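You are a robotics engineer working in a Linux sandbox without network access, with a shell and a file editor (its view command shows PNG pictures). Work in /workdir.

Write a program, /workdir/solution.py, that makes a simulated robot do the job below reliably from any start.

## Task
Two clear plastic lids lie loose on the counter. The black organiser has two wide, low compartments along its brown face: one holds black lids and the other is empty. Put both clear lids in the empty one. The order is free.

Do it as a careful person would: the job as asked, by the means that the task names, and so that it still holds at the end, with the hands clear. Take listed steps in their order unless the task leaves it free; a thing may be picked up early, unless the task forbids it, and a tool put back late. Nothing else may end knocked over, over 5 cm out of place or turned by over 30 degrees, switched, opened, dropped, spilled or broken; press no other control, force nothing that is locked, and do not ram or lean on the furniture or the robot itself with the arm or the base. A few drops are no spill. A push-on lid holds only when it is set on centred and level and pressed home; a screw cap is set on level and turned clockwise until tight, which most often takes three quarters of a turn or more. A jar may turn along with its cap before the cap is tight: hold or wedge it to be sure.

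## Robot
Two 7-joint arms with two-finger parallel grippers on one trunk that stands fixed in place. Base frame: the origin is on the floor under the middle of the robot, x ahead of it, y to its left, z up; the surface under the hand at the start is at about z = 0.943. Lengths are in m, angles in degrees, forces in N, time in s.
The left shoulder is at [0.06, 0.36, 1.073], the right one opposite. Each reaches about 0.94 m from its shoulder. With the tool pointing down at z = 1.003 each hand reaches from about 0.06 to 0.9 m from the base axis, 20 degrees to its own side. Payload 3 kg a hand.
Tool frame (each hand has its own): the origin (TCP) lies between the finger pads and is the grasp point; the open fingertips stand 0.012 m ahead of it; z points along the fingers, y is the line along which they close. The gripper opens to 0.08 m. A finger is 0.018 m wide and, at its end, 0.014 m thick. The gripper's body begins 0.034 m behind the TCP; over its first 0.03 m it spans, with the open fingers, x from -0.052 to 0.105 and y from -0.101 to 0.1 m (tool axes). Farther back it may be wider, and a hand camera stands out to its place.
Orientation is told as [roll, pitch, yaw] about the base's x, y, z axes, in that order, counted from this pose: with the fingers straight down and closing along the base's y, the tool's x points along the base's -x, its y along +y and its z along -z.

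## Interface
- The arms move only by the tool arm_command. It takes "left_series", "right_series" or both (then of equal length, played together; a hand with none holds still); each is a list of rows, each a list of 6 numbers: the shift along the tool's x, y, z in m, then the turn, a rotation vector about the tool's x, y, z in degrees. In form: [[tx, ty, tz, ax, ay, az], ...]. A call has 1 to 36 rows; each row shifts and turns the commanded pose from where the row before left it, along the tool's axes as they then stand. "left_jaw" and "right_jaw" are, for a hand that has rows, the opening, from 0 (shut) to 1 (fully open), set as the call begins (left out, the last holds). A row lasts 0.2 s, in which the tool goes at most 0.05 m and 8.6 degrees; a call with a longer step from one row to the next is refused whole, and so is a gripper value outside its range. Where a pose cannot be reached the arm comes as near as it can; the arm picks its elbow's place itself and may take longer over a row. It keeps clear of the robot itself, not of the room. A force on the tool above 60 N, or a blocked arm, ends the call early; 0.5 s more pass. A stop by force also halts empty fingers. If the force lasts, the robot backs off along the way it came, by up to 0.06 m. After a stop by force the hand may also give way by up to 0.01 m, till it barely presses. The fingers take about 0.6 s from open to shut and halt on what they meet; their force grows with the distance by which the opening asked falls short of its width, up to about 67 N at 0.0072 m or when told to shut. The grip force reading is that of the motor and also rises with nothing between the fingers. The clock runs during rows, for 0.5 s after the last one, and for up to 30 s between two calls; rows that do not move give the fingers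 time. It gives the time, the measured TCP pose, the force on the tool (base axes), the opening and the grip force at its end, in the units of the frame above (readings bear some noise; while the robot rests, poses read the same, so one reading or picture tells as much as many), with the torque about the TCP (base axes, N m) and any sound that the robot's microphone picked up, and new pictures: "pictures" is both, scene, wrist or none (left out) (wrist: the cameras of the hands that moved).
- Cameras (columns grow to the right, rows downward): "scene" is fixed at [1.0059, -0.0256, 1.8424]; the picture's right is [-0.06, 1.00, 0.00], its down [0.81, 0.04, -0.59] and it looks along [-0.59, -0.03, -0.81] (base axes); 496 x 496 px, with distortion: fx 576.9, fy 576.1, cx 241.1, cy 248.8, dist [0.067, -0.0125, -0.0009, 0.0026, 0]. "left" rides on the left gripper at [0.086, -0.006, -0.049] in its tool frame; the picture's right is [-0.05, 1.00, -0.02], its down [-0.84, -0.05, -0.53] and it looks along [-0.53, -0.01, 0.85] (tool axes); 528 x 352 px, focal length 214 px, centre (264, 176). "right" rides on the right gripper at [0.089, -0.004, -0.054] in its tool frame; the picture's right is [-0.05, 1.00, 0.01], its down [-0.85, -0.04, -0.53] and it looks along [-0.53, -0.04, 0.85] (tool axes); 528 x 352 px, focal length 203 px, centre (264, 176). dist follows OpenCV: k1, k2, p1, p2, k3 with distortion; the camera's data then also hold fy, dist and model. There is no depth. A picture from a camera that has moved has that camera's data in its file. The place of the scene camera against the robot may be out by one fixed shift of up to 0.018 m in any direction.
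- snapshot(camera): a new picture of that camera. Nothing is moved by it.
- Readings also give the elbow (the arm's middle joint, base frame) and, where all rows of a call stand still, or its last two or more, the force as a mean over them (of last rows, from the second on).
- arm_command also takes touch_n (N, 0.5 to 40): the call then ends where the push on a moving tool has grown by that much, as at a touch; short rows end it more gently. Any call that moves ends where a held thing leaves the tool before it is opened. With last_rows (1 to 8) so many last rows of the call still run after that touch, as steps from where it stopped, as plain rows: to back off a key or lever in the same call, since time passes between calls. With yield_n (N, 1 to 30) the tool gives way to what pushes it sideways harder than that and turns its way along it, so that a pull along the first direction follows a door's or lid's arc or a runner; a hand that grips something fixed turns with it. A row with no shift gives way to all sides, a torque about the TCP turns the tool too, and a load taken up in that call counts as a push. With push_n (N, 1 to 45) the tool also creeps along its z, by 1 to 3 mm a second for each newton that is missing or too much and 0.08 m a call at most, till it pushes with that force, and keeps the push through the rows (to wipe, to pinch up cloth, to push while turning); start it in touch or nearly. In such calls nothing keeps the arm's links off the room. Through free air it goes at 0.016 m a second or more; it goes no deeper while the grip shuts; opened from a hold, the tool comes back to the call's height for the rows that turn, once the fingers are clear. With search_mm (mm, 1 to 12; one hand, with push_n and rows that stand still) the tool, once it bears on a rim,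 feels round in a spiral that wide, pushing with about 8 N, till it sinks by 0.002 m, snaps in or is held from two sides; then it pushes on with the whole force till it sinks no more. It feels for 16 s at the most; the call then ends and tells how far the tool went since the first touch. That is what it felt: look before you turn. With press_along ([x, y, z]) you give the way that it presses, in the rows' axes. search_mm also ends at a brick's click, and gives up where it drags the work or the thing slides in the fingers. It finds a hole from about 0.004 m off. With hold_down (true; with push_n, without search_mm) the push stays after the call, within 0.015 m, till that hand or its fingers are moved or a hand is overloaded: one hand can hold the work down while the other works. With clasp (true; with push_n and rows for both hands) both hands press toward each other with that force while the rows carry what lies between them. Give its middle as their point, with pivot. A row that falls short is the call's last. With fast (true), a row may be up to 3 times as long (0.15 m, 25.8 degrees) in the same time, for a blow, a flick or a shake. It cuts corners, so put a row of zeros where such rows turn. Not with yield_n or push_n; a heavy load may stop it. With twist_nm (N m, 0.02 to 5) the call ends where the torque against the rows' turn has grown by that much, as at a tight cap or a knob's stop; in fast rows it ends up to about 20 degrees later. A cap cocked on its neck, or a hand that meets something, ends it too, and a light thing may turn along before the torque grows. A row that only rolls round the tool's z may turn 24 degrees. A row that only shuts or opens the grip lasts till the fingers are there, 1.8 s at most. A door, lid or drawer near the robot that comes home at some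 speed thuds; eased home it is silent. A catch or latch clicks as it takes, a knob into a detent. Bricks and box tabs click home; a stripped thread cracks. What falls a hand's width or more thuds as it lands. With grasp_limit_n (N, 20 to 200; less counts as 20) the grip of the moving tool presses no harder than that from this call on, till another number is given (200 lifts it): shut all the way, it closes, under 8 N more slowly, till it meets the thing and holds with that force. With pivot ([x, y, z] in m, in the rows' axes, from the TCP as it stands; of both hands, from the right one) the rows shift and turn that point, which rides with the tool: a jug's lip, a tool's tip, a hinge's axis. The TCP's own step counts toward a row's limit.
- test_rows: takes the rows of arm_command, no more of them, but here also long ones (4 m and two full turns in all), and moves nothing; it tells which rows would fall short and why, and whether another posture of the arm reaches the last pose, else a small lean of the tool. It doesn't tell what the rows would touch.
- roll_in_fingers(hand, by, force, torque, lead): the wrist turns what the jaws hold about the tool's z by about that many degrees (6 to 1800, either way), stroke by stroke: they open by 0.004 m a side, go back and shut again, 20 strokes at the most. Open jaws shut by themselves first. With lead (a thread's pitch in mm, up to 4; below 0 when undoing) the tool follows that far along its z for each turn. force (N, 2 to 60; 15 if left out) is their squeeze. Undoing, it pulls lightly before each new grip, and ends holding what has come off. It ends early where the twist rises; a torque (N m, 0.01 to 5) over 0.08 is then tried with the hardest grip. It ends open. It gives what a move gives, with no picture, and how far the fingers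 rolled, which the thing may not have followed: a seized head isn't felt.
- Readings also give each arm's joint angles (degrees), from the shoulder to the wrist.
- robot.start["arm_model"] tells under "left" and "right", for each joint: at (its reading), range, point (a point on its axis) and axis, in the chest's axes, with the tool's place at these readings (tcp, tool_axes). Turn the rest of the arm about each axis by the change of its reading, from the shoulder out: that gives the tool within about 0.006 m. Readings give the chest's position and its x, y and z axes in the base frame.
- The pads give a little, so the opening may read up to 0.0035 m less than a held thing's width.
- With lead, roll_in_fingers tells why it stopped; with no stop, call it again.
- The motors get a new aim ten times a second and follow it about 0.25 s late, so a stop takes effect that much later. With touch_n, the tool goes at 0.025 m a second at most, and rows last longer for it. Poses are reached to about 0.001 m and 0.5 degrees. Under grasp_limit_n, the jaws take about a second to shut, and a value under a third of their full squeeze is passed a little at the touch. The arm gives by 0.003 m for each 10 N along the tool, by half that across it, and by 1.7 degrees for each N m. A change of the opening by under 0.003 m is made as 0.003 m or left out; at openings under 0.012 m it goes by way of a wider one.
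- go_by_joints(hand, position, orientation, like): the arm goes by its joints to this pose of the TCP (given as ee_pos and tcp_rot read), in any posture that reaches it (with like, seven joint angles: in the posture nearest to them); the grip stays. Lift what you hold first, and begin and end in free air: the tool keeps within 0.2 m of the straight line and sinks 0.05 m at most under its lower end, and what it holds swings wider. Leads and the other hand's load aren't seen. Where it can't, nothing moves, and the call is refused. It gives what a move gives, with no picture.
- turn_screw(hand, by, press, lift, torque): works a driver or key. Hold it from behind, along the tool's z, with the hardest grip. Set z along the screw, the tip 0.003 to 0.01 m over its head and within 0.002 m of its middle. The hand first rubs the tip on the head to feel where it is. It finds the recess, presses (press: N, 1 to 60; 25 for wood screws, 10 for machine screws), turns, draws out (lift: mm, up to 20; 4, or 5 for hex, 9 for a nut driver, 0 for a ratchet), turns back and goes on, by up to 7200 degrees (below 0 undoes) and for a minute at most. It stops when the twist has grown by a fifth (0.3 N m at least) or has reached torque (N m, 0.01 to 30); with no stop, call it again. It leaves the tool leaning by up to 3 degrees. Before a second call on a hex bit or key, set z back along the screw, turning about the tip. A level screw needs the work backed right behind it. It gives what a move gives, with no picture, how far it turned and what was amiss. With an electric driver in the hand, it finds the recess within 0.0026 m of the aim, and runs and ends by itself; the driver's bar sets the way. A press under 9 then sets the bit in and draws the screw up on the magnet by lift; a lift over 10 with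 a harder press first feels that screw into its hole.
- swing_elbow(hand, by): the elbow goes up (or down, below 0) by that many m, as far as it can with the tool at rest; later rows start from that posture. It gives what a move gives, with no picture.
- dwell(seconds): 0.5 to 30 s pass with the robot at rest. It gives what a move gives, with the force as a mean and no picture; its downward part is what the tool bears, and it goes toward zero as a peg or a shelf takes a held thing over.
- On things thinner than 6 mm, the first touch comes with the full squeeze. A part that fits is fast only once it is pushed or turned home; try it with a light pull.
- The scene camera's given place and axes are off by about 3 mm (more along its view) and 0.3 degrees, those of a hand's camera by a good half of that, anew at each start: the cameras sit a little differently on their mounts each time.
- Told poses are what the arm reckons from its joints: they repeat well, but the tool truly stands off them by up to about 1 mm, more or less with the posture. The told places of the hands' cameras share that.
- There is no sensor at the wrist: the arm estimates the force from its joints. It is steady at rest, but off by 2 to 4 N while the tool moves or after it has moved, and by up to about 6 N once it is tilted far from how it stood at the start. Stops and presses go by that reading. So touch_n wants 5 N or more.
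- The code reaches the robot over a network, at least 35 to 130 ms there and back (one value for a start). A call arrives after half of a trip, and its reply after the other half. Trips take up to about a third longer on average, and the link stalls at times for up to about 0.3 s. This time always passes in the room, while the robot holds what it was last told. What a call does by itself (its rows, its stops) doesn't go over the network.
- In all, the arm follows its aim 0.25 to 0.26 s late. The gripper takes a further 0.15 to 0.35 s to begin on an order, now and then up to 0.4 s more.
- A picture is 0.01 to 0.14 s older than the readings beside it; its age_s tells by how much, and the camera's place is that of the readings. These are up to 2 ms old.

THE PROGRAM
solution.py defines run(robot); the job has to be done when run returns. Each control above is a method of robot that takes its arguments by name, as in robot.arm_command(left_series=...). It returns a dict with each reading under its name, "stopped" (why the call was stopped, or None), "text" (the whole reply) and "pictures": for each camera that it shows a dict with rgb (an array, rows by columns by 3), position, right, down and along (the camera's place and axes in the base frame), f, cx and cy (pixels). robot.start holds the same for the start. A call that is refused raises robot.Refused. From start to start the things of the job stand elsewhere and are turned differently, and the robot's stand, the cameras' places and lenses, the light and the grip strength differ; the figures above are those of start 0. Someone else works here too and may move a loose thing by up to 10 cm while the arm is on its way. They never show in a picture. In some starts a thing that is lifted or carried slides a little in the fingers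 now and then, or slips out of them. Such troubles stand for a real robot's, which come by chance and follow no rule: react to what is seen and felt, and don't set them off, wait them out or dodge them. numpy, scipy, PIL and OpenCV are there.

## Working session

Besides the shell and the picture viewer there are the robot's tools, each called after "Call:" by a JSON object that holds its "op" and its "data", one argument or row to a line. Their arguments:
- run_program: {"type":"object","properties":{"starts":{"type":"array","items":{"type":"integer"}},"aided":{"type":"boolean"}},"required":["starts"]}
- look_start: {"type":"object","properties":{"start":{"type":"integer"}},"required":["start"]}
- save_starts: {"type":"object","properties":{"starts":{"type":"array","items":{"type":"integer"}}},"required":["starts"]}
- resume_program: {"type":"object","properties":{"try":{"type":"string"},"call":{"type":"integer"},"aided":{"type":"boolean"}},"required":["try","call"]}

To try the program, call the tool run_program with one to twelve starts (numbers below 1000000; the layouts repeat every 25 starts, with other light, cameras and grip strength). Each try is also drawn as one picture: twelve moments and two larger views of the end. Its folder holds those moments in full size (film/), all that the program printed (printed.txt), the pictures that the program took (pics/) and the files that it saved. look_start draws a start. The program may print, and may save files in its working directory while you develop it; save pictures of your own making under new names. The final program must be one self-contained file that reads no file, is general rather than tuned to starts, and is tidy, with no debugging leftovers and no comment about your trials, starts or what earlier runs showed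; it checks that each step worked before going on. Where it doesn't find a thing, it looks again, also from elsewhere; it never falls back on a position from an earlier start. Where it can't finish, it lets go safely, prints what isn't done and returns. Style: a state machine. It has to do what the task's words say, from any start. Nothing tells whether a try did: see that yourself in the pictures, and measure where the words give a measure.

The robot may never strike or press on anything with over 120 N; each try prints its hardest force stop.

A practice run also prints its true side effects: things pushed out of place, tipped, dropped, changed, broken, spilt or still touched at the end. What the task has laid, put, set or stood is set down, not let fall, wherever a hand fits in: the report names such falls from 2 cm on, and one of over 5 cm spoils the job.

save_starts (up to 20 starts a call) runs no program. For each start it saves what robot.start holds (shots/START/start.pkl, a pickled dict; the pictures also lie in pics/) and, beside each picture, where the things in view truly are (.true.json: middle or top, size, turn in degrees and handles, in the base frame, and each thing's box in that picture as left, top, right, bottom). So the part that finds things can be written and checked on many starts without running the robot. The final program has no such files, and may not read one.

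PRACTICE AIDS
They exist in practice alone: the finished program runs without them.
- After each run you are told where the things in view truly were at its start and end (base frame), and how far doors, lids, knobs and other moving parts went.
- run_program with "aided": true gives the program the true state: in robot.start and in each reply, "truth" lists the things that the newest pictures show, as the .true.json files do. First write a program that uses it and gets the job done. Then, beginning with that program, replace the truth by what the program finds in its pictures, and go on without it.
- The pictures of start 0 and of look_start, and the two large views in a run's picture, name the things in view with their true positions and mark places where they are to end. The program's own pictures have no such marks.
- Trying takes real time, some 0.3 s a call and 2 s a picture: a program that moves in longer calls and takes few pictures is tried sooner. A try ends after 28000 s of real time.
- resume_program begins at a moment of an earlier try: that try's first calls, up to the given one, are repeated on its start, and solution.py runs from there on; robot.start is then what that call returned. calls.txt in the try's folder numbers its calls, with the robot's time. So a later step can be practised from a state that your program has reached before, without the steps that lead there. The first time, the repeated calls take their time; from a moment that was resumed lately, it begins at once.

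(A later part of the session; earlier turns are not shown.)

View /workdir/v/a.jpg

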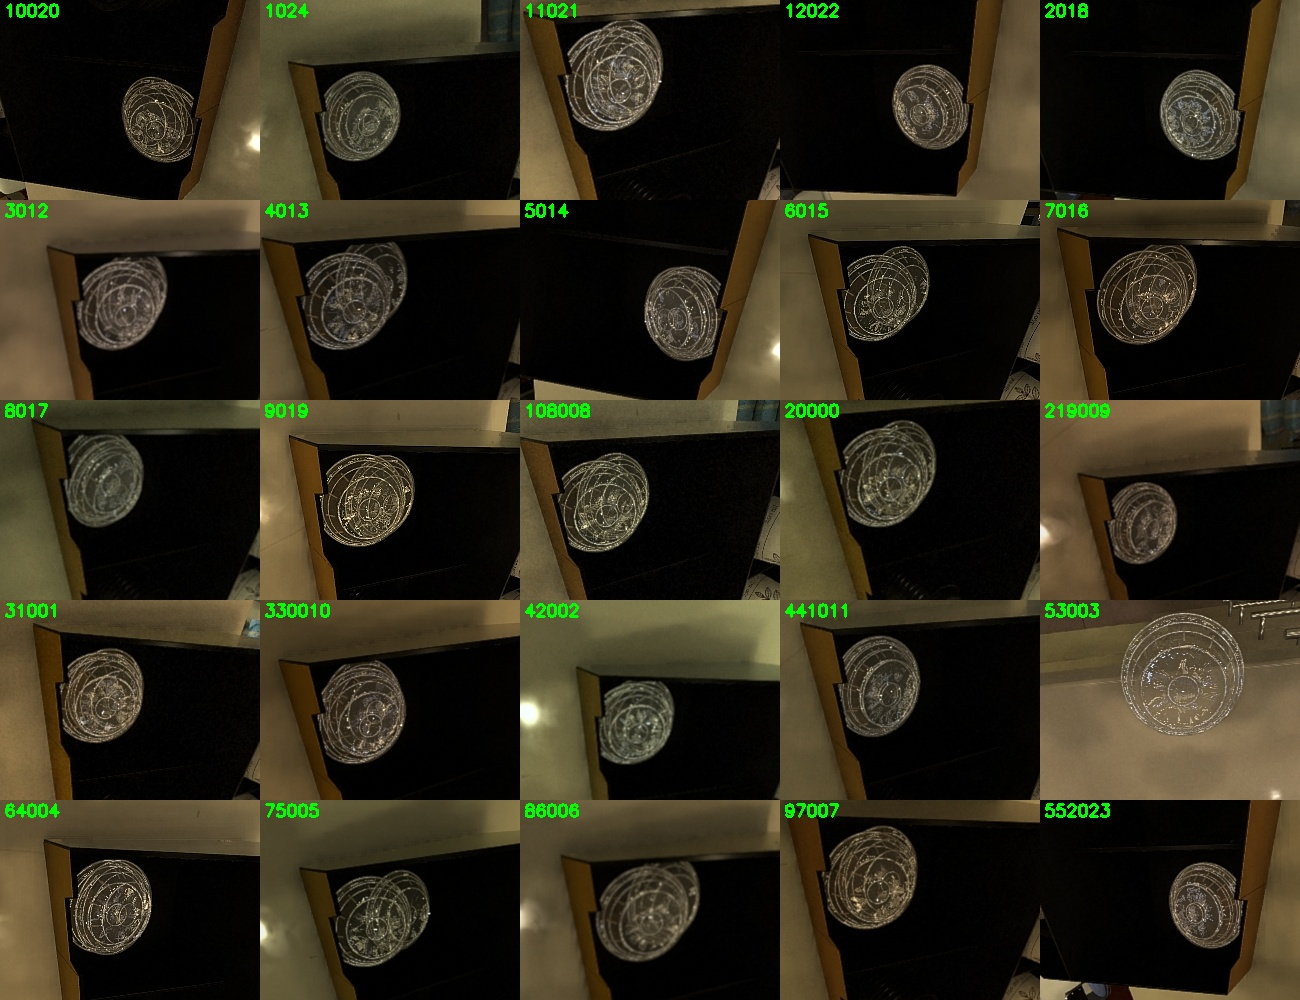

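```bash
cd /workdir && wc -l main.py && cat main.py | sed -n 1,420p
```

```text
1180 main.py
"""Puts the two clear lids into the empty front compartment of the black organiser.

A lid is wider than the gripper opens. So it is slid until it overhangs the counter's edge,
pinched there by its faces, stood in the compartment against the front wall, and eased flat
with a fingertip through the notch in that wall. Lengths are in m and angles in degrees.
"""
import heapq
import itertools
from collections import namedtuple
from functools import cached_property

import cv2
import numpy as np
from scipy.spatial.transform import Rotation

SIDE = {"left": 1, "right": -1}
UP = np.array([0.0, 0.0, 1.0])
DOWN = np.diag([-1.0, 1.0, -1.0])       # tool axes with the fingers straight down
FULL_OPENING = 0.08
FINGERTIP = 0.012                       # ahead of the TCP
FINGER_HALF_WIDTH = 0.009
LONGEST_STRETCH = 0.712                 # shoulder to wrist
TOUCH_N = 8
ROUGH_COUNTER_Z = 0.943                 # only the middle of the search for the real height

LID_COUNT = 2
LID_RADIUS = 0.0485
LID_HEIGHT = 0.019
LID_RINGS = ((0.0485, 0.001), (0.0439, 0.0065), (0.0394, 0.012), (0.0315, 0.019), (0.0112, 0.0185))
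LID_SEEN = 0.24                         # least ring score that counts as a lid
LID_STILL_THERE = 0.14                  # the same, where one was seen just before
LID_DISTINCT = 0.5                      # the same, against the black of the compartment
EDGE_INSET = 0.010                      # of an overhanging lid's centre
PINCH_RADIUS = 0.027                    # from the TCP to the centre of a held lid
PINCH_HEIGHT = 0.017                    # of the TCP over the rim of a held lid
PINCH_OPENING = 0.052
HELD_WIDTH = (0.0015, 0.0065)

FACE_HALF_WIDTH = 0.134
FACE_HEIGHT = 0.056
NOTCH_HEIGHT = 0.0385
BAY_OFFSET = 0.067                      # from the middle of the face to that of a compartment
WALL = 0.004
CARRYING = 62                           # slope of a lid on its way
STEEP, SHALLOW = 51, 38                 # slope of a lid stood on the floor, or on another lid
FLATTEST = 44                           # slope at which a nudging hand still clears the counter


# ---------------------------------------------------------------- geometry

def turn(axis, angle):
    return Rotation.from_euler(axis, angle, degrees=True).as_matrix()


def unit(vectors):
    return vectors / (np.linalg.norm(vectors, axis=-1, keepdims=True) + 1e-12)


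def apart(a, b):
    """Distance as seen from above."""
    return np.linalg.norm((a - b)[..., :2], axis=-1)


def grid(*axes):
    return np.stack(np.meshgrid(*axes, indexing="ij"), -1).reshape(-1, len(axes)).astype(float)


def search(score, start, spans, steps, rounds=3):
    """Maximises score(rows of parameters) on ever finer grids; gives the best row and its score."""
    best, spans, steps = (np.array(a, float) for a in (start, spans, steps))
    for _ in range(rounds):
        counts = np.round(spans / steps)
        rows = best + grid(*[np.arange(-n, n + 1) * step for n, step in zip(counts, steps)])
        scores = np.concatenate([score(rows[i:i + 1000]) for i in range(0, len(rows), 1000)])
        best, spans, steps = rows[scores.argmax()], np.minimum(spans, steps), steps / 2
    return best, float(scores.max())


def peaks(scores, points, count, spacing):
    """The best (score, point) pairs of a map that keep a spacing from each other."""
    scores, found = scores.copy(), []
    for _ in range(count):
        at = np.unravel_index(scores.argmax(), scores.shape)
        found.append((float(scores[at]), points[at]))
        scores[apart(points, points[at]) < spacing] = -1
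    return found


def outline(segments, count=6):
    """Points, tangents and outward normals along (start, end, outward) segments."""
    start, end, outward = (np.array(part, float) for part in zip(*segments))
    return (np.linspace(start, end, count, axis=1).reshape(-1, 3),
            np.repeat(unit(end - start), count, 0), np.repeat(outward, count, 0))


class Frame:
    """A level frame on the counter: u away from the robot, v to its left, h up."""

    def __init__(self, origin, yaw):
        self.origin, self.yaw, self.axes = np.array(origin, float), yaw, turn("z", yaw)
        self.ahead = self.axes[:, 0]

    def world(self, local):
        return self.origin + np.asarray(local) @ self.axes.T

    def local(self, world):
        return (world - self.origin) @ self.axes


def tool_pose(reply, hand):
    return np.array(reply[hand + "_ee_pos"], float), turn("xyz", reply[hand + "_tcp_rot"]) @ DOWN


def pinch_axes(hand, yaw, slope):
    """Tool axes that close on a lid's faces, with the camera on the hand's own side."""
    side = SIDE[hand]
    return turn("z", yaw) @ turn("y", slope) @ np.array([[0, 0, 1.0], [side, 0, 0], [0, side, 0]])


def held_foot(hand):
    """The far end of a held lid's rim, in tool axes."""
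    return np.array([0, -SIDE[hand] * PINCH_HEIGHT, PINCH_RADIUS + LID_RADIUS - 0.001])


def stretch(hand, position, axes):
    """The distance from shoulder to wrist that a tool pose asks for."""
    reach = position - 0.207 * axes[:, 2] - [0.06, 0.36 * SIDE[hand], 1.073]
    along = reach @ axes[:, 2]
    return np.hypot(along, np.sqrt(max(reach @ reach - along ** 2, 0)) - 0.088)


# ---------------------------------------------------------------- pictures

def slopes(image, floor):
    """The gradient, scaled so that strong and weak edges count alike."""
    gx, gy = cv2.Sobel(image, -1, 1, 0) / 8, cv2.Sobel(image, -1, 0, 1) / 8
    return np.dstack([gx, gy]) / (cv2.dilate(np.hypot(gx, gy), np.ones((7, 7))) + floor)[..., None]


def ridges(image):
    """Thin bright lines: strength (0 to 1) times cos and sin of twice their normal's angle."""
    cos = cv2.Sobel(image, -1, 0, 2, ksize=1) - cv2.Sobel(image, -1, 2, 0, ksize=1)
    sin = -cv2.Sobel(image, -1, 1, 1) / 2
    size = np.hypot(cos, sin)
    return np.dstack([cos, sin]) / np.hypot(size, 3 * np.median(size) + 0.01)[..., None]


def sample(image, pixels):
    return cv2.remap(image, pixels, None, cv2.INTER_LINEAR)


class View:
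    """A picture of a hand's camera; shift corrects the camera's place, in tool axes."""

    def __init__(self, reply, hand, shift):
        picture = reply["pictures"][hand]
        self.tcp, self.tool = tool_pose(reply, hand)
        self.origin = picture["position"] + self.tool @ shift
        self.axes = np.array([picture["right"], picture["down"], picture["along"]])
        self.focal, self.centre = picture["f"], np.array([picture["cx"], picture["cy"]]) - 0.5
        self.rgb = cv2.GaussianBlur(np.asarray(picture["rgb"], np.float32), (0, 0), 1.0)
        self.half_opening = reply[hand + "_grip_width"] / 2

    def project(self, points):
        local = (points - self.origin) @ self.axes.T
        pixels = self.focal * local[..., :2] / np.maximum(local[..., 2:], 0.005) + self.centre
        return pixels.astype(np.float32)

    @cached_property
    def clear(self):
        """1 where the fingers do not hide the room."""
        mask = np.ones(self.rgb.shape[:2], np.float32)
        profile = ((-0.002, 0.012), (0.017, 0.012), (-0.002, -0.04), (0.033, -0.04))
        for side in (1, -1):
            corners = np.array([[x, side * (self.half_opening + y), z]
                                for x in (-0.012, 0.012) for y, z in profile])
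            pixels = self.project(self.tcp + corners @ self.tool.T)
            cv2.fillConvexPoly(mask, cv2.convexHull(pixels.astype(np.int32)), 0)
        return mask

    @cached_property
    def tones(self):
        """Colours relative to the counter's."""
        colours = self.rgb[:220:3, ::3].reshape(-1, 3)
        light = colours.sum(1)
        return self.rgb / (np.median(colours[light >= 0.5 * np.percentile(light, 90)], 0) + 1)

    @cached_property
    def brown(self):
        red, blue = self.tones[..., 0], self.tones[..., 2]
        return np.clip((red - blue) / (red + 0.25) / 0.3, 0, 1) * self.clear

    @cached_property
    def black(self):
        return np.clip((0.5 - self.tones.max(2)) / 0.25, 0, 1) * self.clear

    @cached_property
    def off_brown(self):
        return slopes(self.tones[..., 2] - self.tones[..., 0], 0.015) * self.clear[..., None]

    @cached_property
    def off_dark(self):
        return slopes(self.rgb.mean(2), 1.5)

    @cached_property
    def bright_lines(self):
        return ridges(self.rgb @ np.float32([0.2, 0.3, 0.5]))

    @cached_property
    def broad_lines(self):
        """The bright lines, widened for a coarse search."""
        grey = self.rgb.mean(2)
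        crests = self.bright_lines * (grey > cv2.GaussianBlur(grey, (0, 0), 1.5))[..., None]
        return cv2.GaussianBlur(crests, (0, 0), 1.6)

    @cached_property
    def pale_lines(self):
        """Lines that are less yellow than their surroundings, as clear plastic is on the counter."""
        return ridges(self.rgb @ np.float32([-0.45, -0.25, 1]))

    @cached_property
    def texture(self):
        return cv2.GaussianBlur((self.bright_lines ** 2).sum(2), (0, 0), 1.5)

    def line_score(self, layer, points, tangents):
        """How well each row of model points follows the lines of a layer."""
        pixels = self.project(points)
        tx, ty = np.moveaxis(unit(self.project(points + 0.001 * tangents) - pixels), -1, 0)
        ridge, seen = sample(getattr(self, layer), pixels), sample(self.clear, pixels)
        match = ridge[..., 0] * (ty * ty - tx * tx) - 2 * ridge[..., 1] * tx * ty
        return (match * seen).mean(1) / np.maximum(seen.mean(1), 0.65)

    def edge_score(self, gradient, points, tangents, outward):
        """How well the gradient points outward at each model point."""
        pixels = self.project(points)
        normal = unit(self.project(points + 0.001 * tangents) - pixels)[..., ::-1] * [1, -1]
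        normal *= np.sign(((self.project(points + 0.001 * outward) - pixels) * normal).sum(-1))[..., None]
        return (cv2.remap(gradient, pixels, None, cv2.INTER_CUBIC) * normal).sum(-1)


def agreed(views, layer, points):
    """The least value of a layer over the nearest views of each point; glare drops out of it."""
    values, ranges = [], []
    for view in views:
        pixels = view.project(points)
        seen = sample(view.clear, pixels) > 0.99
        values.append(np.where(seen, sample(getattr(view, layer), pixels), np.nan))
        ranges.append(np.where(seen, apart(points, view.origin), np.inf))
    nearest = np.argsort(ranges, 0)[:3]
    return np.nan_to_num(np.fmin.reduce(np.take_along_axis(np.array(values), nearest, 0)))


def camera_shift(views):
    """The error in a camera's told place, from where the open finger pads appear."""
    segments = []
    for side in (1, -1):
        inner, middle, outer = (side * (views[0].half_opening + y) for y in (0.0025, 0.007, 0.0088))
        segments += [([0.0088, outer, -0.005], [0.0088, outer, 0.006], [0, side, 0]),
                     ([0.0088, inner, 0.0076], [0.0088, middle, 0.0076], [0, 0, 1]),
                     ([-0.0088, inner, -0.0067], [-0.0088, middle, -0.0067], [-1, 0, 0])]
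    points, tangents, outward = outline(segments)

    def score(shifts):
        fits = [view.edge_score(view.off_dark, view.tcp + (points - shifts[:, None]) @ view.tool.T,
                                tangents @ view.tool.T, outward @ view.tool.T).mean(1) for view in views]
        return np.mean(fits, 0) - 1000 * (shifts ** 2).sum(1)

    shift, fit = search(score, [0, 0, 0], [0.007] * 3, [0.0007] * 3)
    return shift if fit > 0.4 else np.zeros(3)


# ---------------------------------------------------------------- finding things

def face_outline():
    half, top = FACE_HALF_WIDTH, FACE_HEIGHT
    segments = [([0, -0.025, top], [0, 0.025, top], UP)]
    for side in (1, -1):
        notch = side * BAY_OFFSET
        segments += [([0, side * 0.005, 0], [0, side * 0.06, 0], -UP),
                     ([0, side * 0.07, 0], [0, side * 0.128, 0], -UP),
                     ([0, side * half, 0.005], [0, side * half, 0.05], [0, side, 0]),
                     ([0, side * 0.105, top], [0, side * 0.13, top], UP),
                     ([0, notch - 0.024, NOTCH_HEIGHT], [0, notch + 0.024, NOTCH_HEIGHT], UP)]
        segments += [([0, notch + k * 0.029, 0.042], [0, notch + k * 0.032, 0.053], [0, -k, 0]) for k in (1, -1)]
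    return outline(segments, 5)


def yawed(points, poses):
    """Model points turned by each (x, y, z, yaw) row."""
    return points @ turn("z", poses[:, 3:]).transpose(0, 2, 1)


def refit_organiser(views, guess, height_span=0.0):
    """The frame at the foot of the brown face, near a guess; None if the face is not there."""
    points, tangents, outward = face_outline()

    def score(poses):
        model = yawed(points, poses) + poses[:, None, :3], yawed(tangents, poses), yawed(outward, poses)
        seen = np.mean([sample(view.clear, view.project(model[0])).mean(1) for view in views], 0)
        return np.mean([view.edge_score(view.off_brown, *model).mean(1) for view in views], 0) / np.maximum(seen, 0.5)

    span = 0.012 + height_span / 2
    pose, fit = search(score, [*guess.origin, guess.yaw], [span, span, height_span, 6], [0.003, 0.004, 0.003, 1.5], 4)
    return Frame(pose[:3], pose[3]) if fit > 0.35 else None


def find_organiser(views, height, height_span=0.0):
    """Searches the counter for a brown face with black behind it and neither around it."""
    across = np.linspace(-0.12, 0.12, 7)
    parts = (grid([0], across, [0.012, 0.03]), grid([0.04, 0.09], across, [0.05]),
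             np.vstack([grid([-0.025], across, [0]), grid([0], [-0.16, 0.16], [0, 0.02, 0.04])]))

    def score(poses):
        face, inside, around = (yawed(part, poses) + poses[:, None, :3] for part in parts)
        return np.mean([sample(view.brown, view.project(face)).mean(1)
                        * sample(view.black, view.project(inside)).mean(1)
                        * (1 - sample(np.maximum(view.brown, view.black), view.project(around)).mean(1))
                        for view in views], 0)

    pose, _ = search(score, [0.72, 0, height, 0], [0.3, 0.4, 0, 48], [0.015, 0.02, 1, 8])
    return refit_organiser(views, Frame(pose[:3], pose[3]), height_span)


def find_empty_side(views, organiser):
    """1 if the left compartment is the empty one, -1 if the right one is, None if unclear."""
    detail = {1: [], -1: []}
    for view, side in itertools.product(views, detail):
        column = grid(np.linspace(0.035, 0.095, 9), side * np.linspace(0.045, 0.095, 9), [0.06, 0.08, 0.1])
        pixels, grey = view.project(organiser.world(column)[None]), view.tones.mean(2)
        contrast = sample(abs(grey - cv2.GaussianBlur(grey, (0, 0), 2.5)), pixels)
        detail[side].extend(contrast[sample(view.clear, pixels) > 0.99])
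    if not (detail[1] and detail[-1]):
        return None
    ratio = np.log((np.median(detail[-1]) + 1e-4) / (np.median(detail[1]) + 1e-4))
    return int(np.sign(ratio)) if abs(ratio) > 0.25 else None


def find_edge(views, height):
    """The counter's edge: the farthest long line that runs across in front of the robot."""
    places, yaws, ys = np.arange(0.16, 0.52, 0.002), np.arange(-16, 16.1, 0.5), np.linspace(-0.35, 0.35, 60)
    lines = grid(places, yaws)
    points = np.stack(np.broadcast_arrays(lines[:, :1] - np.tan(np.radians(lines[:, 1:])) * ys, ys, height), -1)
    contrast = 0
    for view in views:
        near, far = view.project(points - [0.003, 0, 0]), view.project(points + [0.003, 0, 0])
        seen = sample(view.clear, near) * sample(view.clear, far) > 0.99
        tones = np.log(view.tones + 0.1)
        contrast += np.median(abs(sample(tones, near) - sample(tones, far)).mean(2) * seen, 1) / len(views)
    contrast = contrast.reshape(len(places), -1)
    best = contrast.max(1)
    for i in reversed(range(len(places))):
        if best[i] > 0.11 and best[i] == best[max(i - 3, 0):i + 4].max():
            return Frame([places[i], 0, height], yaws[contrast[i].argmax()])
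    return None


def disc_scores(texture, cell):
    """High where a lid-sized disc is full of lines and its surroundings are plain."""
    steps = np.arange(-round(0.066 / cell), round(0.066 / cell) + 1) * cell
    radius, sector = np.hypot(steps[:, None], steps), np.arctan2(steps[:, None], steps) * 4 // np.pi % 8

    def means(band):
        masks = [band & (sector == i) for i in range(8)]
        return np.sort([cv2.filter2D(texture, -1, m / m.sum(), borderType=cv2.BORDER_CONSTANT) for m in masks], 0)

    inside, outside = means((radius > 0.01) & (radius < LID_RADIUS)), means((radius > 0.055) & (radius < 0.066))
    return (inside[0] + inside.mean(0)) / 2 - outside[:6].mean(0)


Lid = namedtuple("Lid", "place upturned score")       # the place is that of its middle, on the ground


def ring_model(upturned, count=48):
    """Points and tangents of the bright rings of a lid that lies on its rim, or on its dome."""
    angles = np.arange(count) * 2 * np.pi / count
    cos, sin = np.cos(angles), np.sin(angles)
    rings = [np.c_[r * cos, r * sin, np.full(count, LID_HEIGHT - h if upturned else h)] for r, h in LID_RINGS]
    return np.vstack(rings), np.tile(np.c_[-sin, cos, np.zeros(count)], (len(rings), 1))


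def fit_lid(views, guess, span, ways=(False, True), layer="pale_lines"):
    """The level lid that fits the pictures best near a guess."""
    def fit(upturned):
        points, tangents = ring_model(upturned)
        place, score = search(
            lambda places: np.mean([view.line_score(layer, places[:, None] + points, tangents) for view in views], 0),
            guess, [span, span, 0.0036], [step, step, np.clip(span / 6, step, 0.003)])
        return Lid(np.append(place[:2], guess[2]), upturned, score)

    step = 0.001 if min(np.linalg.norm(view.origin - guess) for view in views) < 0.3 else 0.002
    return max(map(fit, ways), key=lambda lid: lid.score)


def find_lids_near(view, guess, span):
    """The lids that a close view shows around a guess, nearest first."""
    steps = np.arange(-span, span, 0.003)
    points = (guess + grid(steps, steps, [0])).reshape(len(steps), -1, 3)
    scores = disc_scores(agreed([view], "texture", points + 0.008 * UP), 0.003)
    lids = []
    for start in [guess] + [point for score, point in peaks(scores, points, 5, 0.02) if score > 0.1]:
        if not any(apart(start, lid.place) < 0.07 and lid.score > 2 * LID_SEEN for lid in lids):
            lids.append(fit_lid([view], start, 0.016))
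    best = []
    for lid in sorted(lids, key=lambda lid: -lid.score):
        if lid.score > LID_SEEN and all(apart(lid.place, other.place) > 0.07 for other in best):
            best.append(lid)
    return sorted(best, key=lambda lid: apart(lid.place, guess))


def find_leaning(view, organiser, side):
    """(u, v, slope) of a lid that rests on a wall of the compartment, or None."""
    def slope(poses):
        return np.hypot(poses[..., 3], poses[..., 4])

    def score(poses, layer="bright_lines", count=24):
        points, tangents = ring_model(False, count)
        tilts = Rotation.from_rotvec(np.c_[poses[:, 3:], np.zeros(len(poses))], degrees=True).as_matrix()
        axes = (organiser.axes @ tilts).transpose(0, 2, 1)
        middles = organiser.world(poses[:, :3] + LID_RADIUS * np.outer(np.sin(np.radians(slope(poses))), UP))
        return view.line_score(layer, middles[:, None] + points @ axes, tangents @ axes)
```

```bash
cd /workdir && ls runs/039_start53003 runs/039_start53003/pics | head -150; cat runs/039_start53003/printed.txt; sed -n 1,260p runs/039_start53003/calls.txt | cut -c1-200
```

```text
runs/039_start53003:
calls.txt
film
film.png
pics
printed.txt
solution.py

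runs/039_start53003/pics:
000_left.json
000_left.png
000_right.json
000_right.png
000_scene.json
000_scene.png
001_left.json
001_left.png
001_right.json
001_right.png
002_left.json
002_left.png
002_right.json
002_right.png
003_left.json
003_left.png
003_right.json
003_right.png
019_left.json
019_left.png
023_right.json
023_right.png
026_right.json
026_right.png
028_right.json
028_right.png
033_right.json
033_right.png
035_right.json
035_right.png
038_right.json
038_right.png
042_right.json
042_right.png
049_left.json
049_left.png
060_left.json
060_left.png
062_left.json
062_left.png
073_left.json
073_left.png
078_left.json
078_left.png
081_left.json
081_left.png
085_left.json
085_left.png
087_left.json
087_left.png
089_left.json
089_left.png
093_left.json
093_left.png
095_left.json
095_left.png
098_left.json
098_left.png
100_left.json
100_left.png
102_left.json
102_left.png
105_left.json
105_left.png
107_left.json
107_left.png
111_left.json
111_left.png
114_left.json
114_left.png
117_left.json
117_left.png
119_left.json
119_left.png
121_left.json
121_left.png
125_left.json
125_left.png
128_left.json
128_left.png
131_left.json
131_left.png
133_left.json
133_left.png
135_left.json
135_left.png
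137_left.json
137_left.png
140_left.json
140_left.png
142_left.json
142_left.png
144_left.json
144_left.png
146_left.json
146_left.png
149_left.json
149_left.png
151_left.json
151_left.png
153_left.json
153_left.png
155_left.json
155_left.png
159_left.json
159_left.png
162_left.json
162_left.png
165_left.json
165_left.png
167_left.json
167_left.png
169_left.json
169_left.png
171_left.json
171_left.png
173_left.json
173_left.png
176_left.json
176_left.png
178_left.json
178_left.png
180_left.json
180_left.png
182_left.json
182_left.png
184_left.json
184_left.png
187_left.json
187_left.png
189_left.json
189_left.png
191_left.json
191_left.png
193_left.json
193_left.png
195_left.json
195_left.png
198_left.json
198_left.png
200_left.json
Not done: 1 of 2 clear lids not seen lying in the compartment.
1 1.8 s arm_command
2 3.7 s arm_command
3 6.1 s arm_command
4 13.7 s arm_command
5 16.2 s arm_command
6 18.0 s arm_command
7 21.0 s arm_command
8 22.8 s arm_command
9 23.6 s arm_command
10 25.6 s arm_command
11 28.6 s arm_command
12 30.7 s arm_command
13 31.5 s arm_command
14 32.5 s arm_command
15 35.7 s arm_command
16 37.7 s arm_command
17 40.2 s go_by_joints
18 44.0 s arm_command
19 44.7 s test_rows
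20 47.7 s arm_command
21 48.9 s arm_command
22 50.9 s arm_command
23 54.8 s arm_command
24 57.1 s arm_command
25 59.5 s arm_command
26 60.0 s test_rows
27 62.8 s arm_command
28 64.0 s arm_command
29 65.8 s arm_command
30 68.4 s arm_command
31 70.6 s arm_command
32 72.6 s arm_command
33 74.2 s arm_command
34 76.4 s go_by_joints
35 77.6 s arm_command
36 80.8 s go_by_joints
37 83.9 s arm_command
38 86.2 s arm_command
39 87.6 s arm_command
40 90.2 s arm_command
41 96.4 s arm_command
42 98.0 s arm_command
43 101.6 s arm_command
44 102.8 s arm_command
45 108.0 s arm_command
46 111.0 s arm_command
47 113.8 s arm_command
48 116.2 s arm_command
49 118.1 s arm_command
50 120.2 s arm_command
51 128.0 s arm_command
52 129.2 s arm_command
53 131.0 s arm_command
54 133.2 s arm_command
55 141.6 s arm_command
56 144.0 s go_by_joints
57 144.2 s test_rows
58 148.8 s arm_command
59 150.1 s arm_command
60 152.1 s arm_command
61 155.9 s arm_command
62 158.3 s arm_command
63 161.5 s arm_command
64 161.8 s test_rows
65 165.0 s arm_command
66 166.3 s arm_command
67 168.1 s arm_command
68 171.2 s arm_command
69 173.3 s arm_command
70 176.1 s arm_command
71 176.6 s test_rows
72 179.8 s arm_command
73 181.0 s arm_command
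74 182.8 s arm_command
75 184.9 s arm_command
76 187.5 s arm_command
77 187.8 s test_rows
78 190.8 s arm_command
79 192.0 s arm_command
80 194.0 s arm_command
81 196.1 s arm_command
82 198.7 s arm_command
83 200.0 s arm_command
84 203.1 s go_by_joints
85 205.5 s arm_command
86 206.9 s arm_command
87 210.0 s go_by_joints
88 214.2 s arm_command
89 214.6 s test_rows
90 217.8 s arm_command
91 219.0 s arm_command
92 220.8 s arm_command
93 222.8 s arm_command
94 225.4 s arm_command
95 226.9 s arm_command
96 230.0 s go_by_joints
97 232.4 s arm_command
98 234.1 s arm_command
99 237.2 s go_by_joints
100 241.4 s arm_command
101 241.9 s test_rows
102 244.9 s arm_command
103 246.1 s arm_command
104 247.9 s arm_command
105 249.9 s arm_command
106 252.5 s arm_command
107 252.8 s test_rows
108 255.8 s arm_command
109 257.2 s arm_command
110 259.1 s arm_command
111 261.1 s arm_command
112 263.7 s arm_command
113 264.0 s test_rows
114 267.0 s arm_command
115 268.4 s arm_command
116 270.2 s arm_command
117 272.2 s arm_command
118 274.8 s arm_command
119 275.1 s test_rows
120 278.2 s arm_command
121 279.4 s arm_command
122 281.3 s arm_command
123 283.3 s arm_command
124 285.9 s arm_command
125 287.3 s arm_command
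126 290.4 s go_by_joints
127 292.8 s arm_command
128 294.4 s arm_command
129 297.5 s go_by_joints
130 301.7 s arm_command
131 302.0 s test_rows
132 305.0 s arm_command
133 306.3 s arm_command
134 308.1 s arm_command
135 310.1 s arm_command
136 312.7 s arm_command
137 313.0 s test_rows
138 316.0 s arm_command
139 317.2 s arm_command
140 319.2 s arm_command
141 321.3 s arm_command
142 323.9 s arm_command
143 324.2 s test_rows
144 327.2 s arm_command
145 328.4 s arm_command
146 330.5 s arm_command
147 332.6 s arm_command
148 335.2 s arm_command
149 335.5 s test_rows
150 338.5 s arm_command
151 339.9 s arm_command
152 341.9 s arm_command
153 343.9 s arm_command
154 346.5 s arm_command
155 346.8 s test_rows
156 349.8 s arm_command
157 351.1 s arm_command
158 352.8 s arm_command
159 354.9 s arm_command
160 357.5 s arm_command
161 357.8 s test_rows
162 360.8 s arm_command
163 362.2 s arm_command
164 364.2 s arm_command
165 366.2 s arm_command
166 368.8 s arm_command
167 369.1 s test_rows
168 372.4 s arm_command
169 373.6 s arm_command
170 375.4 s arm_command
171 377.4 s arm_command
172 380.0 s arm_command
173 381.5 s arm_command
174 384.6 s go_by_joints
175 387.0 s arm_command
176 388.4 s arm_command
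177 391.6 s go_by_joints
178 395.8 s arm_command
179 396.1 s test_rows
180 399.1 s arm_command
181 400.4 s arm_command
182 402.3 s arm_command
183 404.3 s arm_command
184 406.9 s arm_command
185 407.2 s test_rows
186 410.2 s arm_command
187 411.6 s arm_command
188 413.6 s arm_command
189 415.6 s arm_command
190 418.2 s arm_command
191 418.5 s test_rows
192 421.5 s arm_command
193 422.8 s arm_command
194 424.5 s arm_command
195 426.6 s arm_command
196 429.2 s arm_command
197 429.5 s test_rows
198 432.5 s arm_command
199 433.7 s arm_command
200 435.6 s arm_command
201 437.6 s arm_command
202 440.2 s arm_command
203 441.6 s arm_command
204 444.6 s go_by_joints
205 447.0 s arm_command
206 448.5 s arm_command
207 451.6 s go_by_joints
208 455.8 s arm_command
209 456.1 s test_rows
210 459.1 s arm_command
211 460.5 s arm_command
212 462.5 s arm_command
213 464.6 s arm_command
214 467.1 s arm_command
215 467.4 s test_rows
216 470.4 s arm_command
217 471.9 s arm_command
218 473.8 s arm_command
219 475.9 s arm_command
220 478.5 s arm_command
221 478.8 s test_rows
222 481.8 s arm_command
223 483.2 s arm_command
224 485.0 s arm_command
225 487.0 s arm_command
226 489.6 s arm_command
227 489.9 s test_rows
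228 492.9 s arm_command
229 494.2 s arm_command
230 496.0 s arm_command
231 498.1 s arm_command
232 500.6 s arm_command
233 500.9 s test_rows
234 503.9 s arm_command
235 505.3 s arm_command
236 507.1 s arm_command
237 509.2 s arm_command
238 511.6 s arm_command
239 511.8 s test_rows
240 515.0 s arm_command
241 516.3 s arm_command
242 518.1 s arm_command
243 520.2 s arm_command
244 522.8 s arm_command
245 523.1 s test_rows
246 526.1 s arm_command
247 527.4 s arm_command
248 529.3 s arm_command
249 531.4 s arm_command
250 534.0 s arm_command
251 536.2 s arm_command
252 537.2 s arm_command
253 539.7 s go_by_joints
```

```bash
cd /workdir && sed -n 420,800p main.py
```

```text
        return view.line_score(layer, middles[:, None] + points @ axes, tangents @ axes)

    def settle(pose):
        """Follows a promising fit until it improves no more."""
        steps, before = [0.002, 0.002, 0.002, 3, 3], LID_SEEN
        while True:
            pose, fit = search(score, pose, steps, steps)
            if fit < before + 0.02:
                return pose, fit
            before = fit

    def leans(poses):
        """Whether the rim reaches up to the notch, higher than that of a lid that lies on another."""
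        return poses[..., 2] + 2 * LID_RADIUS * np.sin(np.radians(slope(poses))) > NOTCH_HEIGHT - 0.003

    # Each pose holds u, v, the height of the lid's foot, and its tilt about u and about v.
    poses = grid(np.arange(0.012, 0.085, 0.004), side * np.arange(0.017, 0.11, 0.004), [WALL, WALL + LID_HEIGHT],
                 np.arange(-60, 61, 8), np.arange(-16, 65, 8))
    poses = poses[leans(poses) & (slope(poses) < 68)]
    rough = np.concatenate([score(part, "broad_lines", 12) for part in np.array_split(poses, 50)])
    fits = map(settle, poses[np.argsort(-rough)[:40]])
    pose, fit = max(((pose, fit * leans(pose)) for pose, fit in fits), key=lambda found: found[1])
    return (pose[0], pose[1], slope(pose)) if fit > LID_DISTINCT else None


def haze(view, place, backdrop):
    """How much the clear plastic at a place lightens the black behind it; each lid adds to it."""
    patch, grey = grid(*[np.linspace(-0.025, 0.025, 15)] * 2, [0.012])[None], view.tones.mean(2)
    through, beside = (sample(grey, view.project(middle + patch)) for middle in (place, backdrop))
    return np.percentile(through, 25) - np.median(beside)


class CounterMap:
    """What the survey shows on the counter: likely lids, best first, and other clutter."""

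    CELL = 0.003
    CORNER = np.array([-0.06, -0.75])

    def __init__(self, views, edge, organiser):
        self.edge = edge
        local = grid(np.arange(260), np.arange(500), [0]).reshape(260, 500, 3) * self.CELL + [*self.CORNER, 0]
        self.points = edge.world(local)
        texture = agreed(views, "texture", self.points + 0.008 * UP)
        coloured = cv2.blur(agreed(views, "brown", self.points), (25, 25))
        self.open_counter = (local[..., 0] > 0) & (organiser_gap(organiser, self.points) > 0.035)
        scores = np.where(self.open_counter & (abs(self.points[..., 1]) < 0.55) & (self.points[..., 0] < 0.95),
                          disc_scores(texture, self.CELL) - coloured, -1)
        ranked = []
        for score, point in peaks(scores, self.points, 7, 0.08):
            if score > 0.1:
                nearest = sorted(views, key=lambda view: apart(view.origin, point))[:3]
                ranked.append((fit_lid(nearest, point, 0.01).score + 0.3 * score, point))
        self.candidates = [point for score, point in sorted(ranked, key=lambda entry: -entry[0]) if score > 0.19]
        marks = (cv2.GaussianBlur(texture, (0, 0), 2) > np.median(texture[self.open_counter]) + 0.08).astype(np.uint8)
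        long_marks = cv2.morphologyEx(marks, cv2.MORPH_OPEN, np.ones((70, 1)))
        seams = cv2.morphologyEx(long_marks, cv2.MORPH_TOPHAT, np.ones((1, 18)))
        self.marks = marks > cv2.dilate(seams, np.ones((1, 7)))
        self.distance = None

    def note_lids(self, lids):
        """Takes every mark that is not one of these lids for clutter."""
        clutter = self.marks & self.open_counter & (self.edge.local(self.points)[..., 0] > 0.035)
        for lid in lids:
            clutter &= apart(self.points, lid) > 0.07
        clutter = cv2.morphologyEx(clutter.astype(np.uint8), cv2.MORPH_OPEN, np.ones((5, 5)))
        self.distance = cv2.distanceTransform(1 - clutter, cv2.DIST_L2, 3) * self.CELL

    def clutter_gap(self, points):
        cells = ((self.edge.local(points)[..., :2] - self.CORNER) / self.CELL).astype(int)
        cells = np.clip(cells, 0, np.array(self.distance.shape) - 1)
        return self.distance[cells[..., 0], cells[..., 1]]


# ---------------------------------------------------------------- keeping clear, planning slides

def organiser_gap(organiser, points):
    """Level distance from the organiser's square footprint."""
    offset = abs(organiser.local(points)[..., :2] - [FACE_HALF_WIDTH, 0]) - FACE_HALF_WIDTH
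    return np.linalg.norm(np.maximum(offset, 0), axis=-1)


def headroom(organiser, empty_side, points, margin):
    """Least height of the points over the organiser and its contents, all widened by a margin."""
    u, v, h = np.moveaxis(organiser.local(points), -1, 0)
    top = np.where(u + margin > 0.15, 0.22, FACE_HEIGHT + 0.57 * np.maximum(u + margin, 0))
    on_stack = np.hypot(u - 0.06, v + 0.076 * empty_side) < 0.05 + margin
    top = np.where(on_stack, np.maximum(top, 0.106), top)
    return np.where(organiser_gap(organiser, points) < margin, h - top, 1).min()


def fingertips(opening):
    return grid([-FINGER_HALF_WIDTH, 0, FINGER_HALF_WIDTH],
                [side * (opening / 2 + y) for side in (1, -1) for y in (0, 0.007, 0.014)], [FINGERTIP])


HAND_BODY = np.vstack([
    grid([-0.02, 0.02], np.linspace(-0.101, 0.101, 13), [-0.034]),
    grid([-0.033, 0.033], np.linspace(-0.101, 0.101, 9), [-0.066]),
    grid([-0.053], np.linspace(-0.04, 0.04, 5), [-0.042]),
    grid([0.07, 0.11], [-0.028, 0, 0.028], [-0.045]),
    grid([-0.05, 0, 0.05], [-0.05, 0, 0.05], [-0.11])])

# Ways to stand behind a lid. The first cradles it between both fingers and steers it exactly;
# the others are for short moves out of tight or distant places.
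Stance = namedtuple("Stance", "opening twist lean longest cost")
CRADLE = Stance(0.044, 0, 0, 0.5, 0.0)
STANCES = (CRADLE, Stance(0.044, 0, 18, 0.1, 0.3), Stance(0.072, 0, 20, 0.06, 0.6),
           Stance(0.072, 180, -33, 0.1, 2.5),
           *(Stance(0.0, twist, lean, 0.035, 0.9) for twist in (90, -90, 45, -45) for lean in (0, 18)))


class Slide:
    """One straight push of a lid from start to end."""

    def __init__(self, stance, start, end):
        self.stance, self.start, self.end = stance, start, end
        self.way, self.length = unit(end - start), apart(end, start)
        self.heading = np.degrees(np.arctan2(-self.way[1], -self.way[0]))
        self.axes = turn("z", self.heading + stance.twist) @ turn("y", -stance.lean) @ DOWN
        self.tips = fingertips(stance.opening) @ self.axes.T
        along, across = self.tips @ self.way, self.tips @ np.cross(UP, self.way)
        meets = abs(across) < LID_RADIUS
        lead = (along[meets] + np.sqrt(LID_RADIUS ** 2 - across[meets] ** 2)).max() - 0.0006
        self.offset = (0.003 - self.tips[:, 2].min()) * UP - lead * self.way
        self.first, self.last = start + self.offset - 0.008 * self.way, end + self.offset

    def within_reach(self, hand):
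        return all(stretch(hand, place, self.axes) < LONGEST_STRETCH - 0.004
                   for place in (self.first, self.first + 0.08 * UP, self.last))


class SlidePlanner:
    """Best-first search for slides that bring a lid to one of the pinching places."""

    def __init__(self, counter, edge, organiser, empty_side, goals, barred):
        self.counter, self.edge, self.organiser, self.empty_side = counter, edge, organiser, empty_side
        self.goals, self.barred = goals, barred

    def cost(self, slide, others):
        """What a slide costs, or None if it would touch something."""
        yaw = abs(slide.heading + (slide.stance.twist if abs(slide.stance.twist) < 180 else 0))
        if yaw > 106 or not any(slide.within_reach(hand) for hand in SIDE):
            return None
        if any(slide.stance == b.stance and apart(slide.start, b.start) < 0.01 and slide.way @ b.way > 0.99
               for b in self.barred):
            return None
        shares = np.linspace(0, 1, int(slide.length / 0.02) + 2)[:, None]
        track = slide.start + shares * (slide.end - slide.start)
        tcps = (slide.first + shares * (slide.last - slide.first))[:, None]
        tips, body = tcps + slide.tips, tcps + HAND_BODY @ slide.axes.T
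        for gaps in [organiser_gap(self.organiser, track)] + [apart(track, o) - LID_RADIUS for o in others]:
            if gaps.min() < min(gaps[0] - 0.0005, LID_RADIUS + 0.015):
                return None
        if any(apart(tips, other).min() < LID_RADIUS + 0.006 for other in others):
            return None
        hand = np.concatenate([tips, body], 1)
        if headroom(self.organiser, self.empty_side, hand, 0.004) < 0.002:
            return None
        tight = headroom(self.organiser, self.empty_side, hand, 0.011) < 0.004
        crowding = max(0.05 - self.counter.clutter_gap(hand).min(), 0)
        return 1 + slide.length + slide.stance.cost + 1.5 * tight + 60 * crowding + 0.6 * (yaw / 90) ** 4

    def moves(self, place):
        """(slide, extra cost, whether it arrives) for the slides worth trying from a place."""
        for goal, extra in self.goals:
            if 0.002 < apart(place, goal) < 0.2:
                yield Slide(CRADLE, place, goal), extra, True
        inset = self.edge.local(place)[0]
        ends = [goal + 0.125 * self.edge.ahead for goal, _ in self.goals]
        ends += [place - length * turn("z", self.edge.yaw + heading)[:, 0]
                 for heading in range(-150, 151, 15) for length in (0.03, 0.055, 0.095, 0.18)]
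        for end in ends:
            if self.edge.local(end)[0] > min(inset - 0.001, 0.12):
                for stance in STANCES:
                    if 0.02 < apart(place, end) < stance.longest:
                        yield Slide(stance, place, end), 0, False

    def first_slide(self, lids):
        """The first slide of the cheapest way for any of the lids, or None."""
        order, visited = itertools.count(), set()
        queue = [(0, next(order), 0, i, lid, None, False) for i, lid in enumerate(lids)]
        while queue and len(visited) < 60:
            _, _, spent, i, place, first, arrived = heapq.heappop(queue)
            if arrived:
                return first
            cell = (i, *np.round(place[:2] / 0.025))
            if cell in visited:
                continue
            visited.add(cell)
            for slide, extra, arrives in self.moves(place):
                cost = self.cost(slide, lids[:i] + lids[i + 1:])
                if cost is not None:
                    total = spent + cost + extra
                    left = min(apart(slide.end, goal) for goal, _ in self.goals)
                    estimate = 0 if arrives else 1.2 + 2 * left + (left >= 0.2)
                    heapq.heappush(queue, (total + estimate, next(order), total, i, slide.end, first or slide, arrives))
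        return next((entry[5] for entry in sorted(queue) if entry[6]), None)


# ---------------------------------------------------------------- moving

class Interrupted(Exception):
    """A move was stopped or fell short."""


class Arm:
    """Moves one hand through poses of the base frame and keeps track of its commanded pose."""

    def __init__(self, robot, hand):
        self.robot, self.hand, self.side = robot, hand, SIDE[hand]
        self.reply, self.shift, self.parked = robot.start, np.zeros(3), False
        self.position, self.axes = tool_pose(robot.start, hand)

    @property
    def width(self):
        return self.reply[self.hand + "_grip_width"]

    def view(self):
        return View(self.reply, self.hand, self.shift)

    def rows(self, poses, step=0.04):
        rows, position, axes = [], self.position, self.axes
        for next_position, next_axes in poses:
            spin = Rotation.from_matrix(axes.T @ next_axes).as_rotvec(degrees=True)
            count = int(max(np.linalg.norm(next_position - position) / step, np.linalg.norm(spin) / 7)) + 1
            for i in range(count):
                now = axes @ Rotation.from_rotvec(spin * i / count, degrees=True).as_matrix()
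                rows.append((np.append(now.T @ (next_position - position), spin) / count).tolist())
            position, axes = next_position, next_axes
        return rows

    def arrive(self, reply, position, axes):
        """Notes where a move ended; True if that is where it was meant to."""
        self.reply, self.parked = reply, False
        self.position, self.axes = tool_pose(reply, self.hand)
        spin = Rotation.from_matrix(self.axes.T @ axes).as_rotvec()
        if reply["stopped"] or np.linalg.norm(position - self.position) > 0.005 or np.linalg.norm(spin) > 0.05:
            return False
        self.position += 0.6 * (position - self.position)
        self.axes = self.axes @ Rotation.from_rotvec(0.6 * spin).as_matrix()
        return True

    def attempt(self, poses, step=0.04, opening=None, rest=0, look=False, **options):
        """Goes through (position, axes) poses; True if it got to the last one."""
        rows = self.rows(poses, step) + [[0.0] * 6] * max(rest, look)
        if opening is not None:
            options[self.hand + "_jaw"] = opening / FULL_OPENING
        for i in range(0, len(rows), 36):
            if look and i + 36 >= len(rows):
                options["pictures"] = "wrist"
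            reply = self.robot.arm_command(**{self.hand + "_series": rows[i:i + 36]}, **options)
            if reply["stopped"]:
                break
        return self.arrive(reply, *poses[-1])

    def follow(self, poses, **options):
        if not self.attempt(poses, **options):
            raise Interrupted(self.reply["stopped"] or f"the {self.hand} hand fell short")

    def move(self, position, axes=None, **options):
        self.follow([(position, self.axes if axes is None else axes)], **options)

    def grip(self, opening, rest=4, **options):
        self.move(self.position, opening=opening, rest=rest, **options)

    def feel(self, position):
        """Moves gently toward a position; True if it touched something on the way."""
        self.attempt([(position, self.axes)], step=0.004, touch_n=TOUCH_N)
        return bool(self.reply["stopped"])

    def can_follow(self, poses):
        rows = []
        for (position, axes), (next_position, next_axes) in zip([(self.position, self.axes)] + poses, poses):
            spin = Rotation.from_matrix(axes.T @ next_axes).as_rotvec(degrees=True)
            rows.append(np.append(axes.T @ (next_position - position), spin).tolist())
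        return "fall short" not in self.robot.test_rows(**{self.hand + "_series": rows})["text"]

    def roll_over(self, angles=(180, -180)):
        """Rolls the hand half a turn about its fingers, by the first angle that the wrist allows."""
        for angle in angles:
            poses = [(self.position, self.axes @ turn("z", angle * share)) for share in (1 / 3, 2 / 3, 1)]
            if self.can_follow(poses):
                self.follow(poses)
                return angle
        raise Interrupted(f"the {self.hand} hand cannot roll over")

    def swing(self, position, axes, like):
        """Changes the arm's posture to the one nearest to the given joint angles."""
        reply = self.robot.go_by_joints(
            hand=self.hand, position=position.tolist(),
            orientation=Rotation.from_matrix(axes @ DOWN).as_euler("xyz", degrees=True).tolist(),
            like=like)
        if not self.arrive(reply, position, axes) and reply["stopped"]:
            raise Interrupted(reply["stopped"])


# ---------------------------------------------------------------- the job

UPRIGHT_POSTURE = [0, -20, 0, 110, 0, 90, 0]
LEVEL_POSTURE = [85, 10, 0, 140, -95, 88, 60]
SURVEY_POSES = ((0.55, 0.2, 0), (0.36, 0.16, 10), (0.37, 0.45, 10))      # x, y to the side, pitch
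SURVEY_SHIFTS = ((0, 0, 0), (0.04, 0.04, -0.03), (-0.04, -0.04, 0.03))
SURVEY_HEIGHT = ROUGH_COUNTER_Z + 0.34
PINCH_PLACES = (0.03, 0.06, 0.09)       # along the edge, away from the pinching arm's side
MOST_STEPS = 150
MOST_EMPTY_SURVEYS = 3
MOST_NUDGES = 4
MOST_SETBACKS = 4                       # for each lid

Placing = namedtuple("Placing", "position axes yaw strain")


class Job:
    """The state machine: each state is a method that returns the next one, or None at the end."""

    def __init__(self, robot):
        self.robot = robot
        self.arms = {hand: Arm(robot, hand) for hand in SIDE}
        self.arm = self.arms["left"]    # the one at work; the other is parked
        self.organiser = self.empty_side = self.edge = self.counter = None
        self.measured = False           # counter height and edge are confirmed by touch
        self.lids = []                  # seen on the counter from close by
        self.guesses = []               # places still to look at
        self.barred = []                # slides that the arms cannot make
        self.doubted = None             # place at which a quick check did not show the lid
        self.way_back = None            # while a lid is held: poses that return it to the edge
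        self.stowed = 0
        self.pile = None                # place of the lowest lid in the compartment
        self.pile_haze = 0.1
        self.leaning = None             # (u, v, slope) of a lid that leans in the compartment
        self.empty_surveys = self.nudges = self.setbacks = 0

    def run(self):
        state = self.survey
        for _ in range(MOST_STEPS):
            try:
                state = state()
            except (Interrupted, self.robot.Refused) as trouble:
                print(f"{state.__name__}: {trouble}")
                state = self.recover
            if state is None:
                break
        self.finish()

    # ------------------------------------------------------------ helpers

    @property
    def places(self):
        return [lid.place for lid in self.lids]

    def park(self, arm):
        if not arm.parked:
            x, y, pitch = SURVEY_POSES[-1]
            local = self.edge.local(arm.position)
            clear = self.edge.world([min(local[0], 0.15), local[1], 0.27])
            arm.attempt(self.route(arm, clear, arm.axes), opening=FULL_OPENING)
            arm.swing(np.array([x, y * arm.side, SURVEY_HEIGHT]), turn("y", pitch) @ DOWN, UPRIGHT_POSTURE)
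            arm.parked = True

    def use(self, hand):
        if self.arm.hand != hand:
            self.park(self.arm)
            self.arm = self.arms[hand]
        return self.arm

    def route(self, arm, position, axes):
        """Poses that lead up, across over everything on the counter, and down to a pose."""
        spin = Rotation.from_matrix(arm.axes.T @ axes).as_rotvec()
        if apart(arm.position, position) < 0.015 and np.linalg.norm(spin) < 0.1:
            return [(position, axes)]
        height, hand = self.edge.origin[2] + 0.14, np.vstack([HAND_BODY, fingertips(FULL_OPENING)])
        swept = np.array([np.append((arm.position + share * (position - arm.position))[:2], height)
                          + hand @ (arm.axes @ Rotation.from_rotvec(share * spin).as_matrix()).T
                          for share in np.linspace(0, 1, 20)])
        height += max(0.015 - headroom(self.organiser, self.empty_side, swept, 0.02), 0)
        return [(np.maximum(arm.position, [-9, -9, height]), arm.axes),
                (np.maximum(position, [-9, -9, height]), axes), (position, axes)]

    def unwind(self, arm, axes):
        """Makes a large turn of the hand by the joints, at the parking place."""
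        if Rotation.from_matrix(arm.axes.T @ axes).magnitude() > np.radians(125):
```

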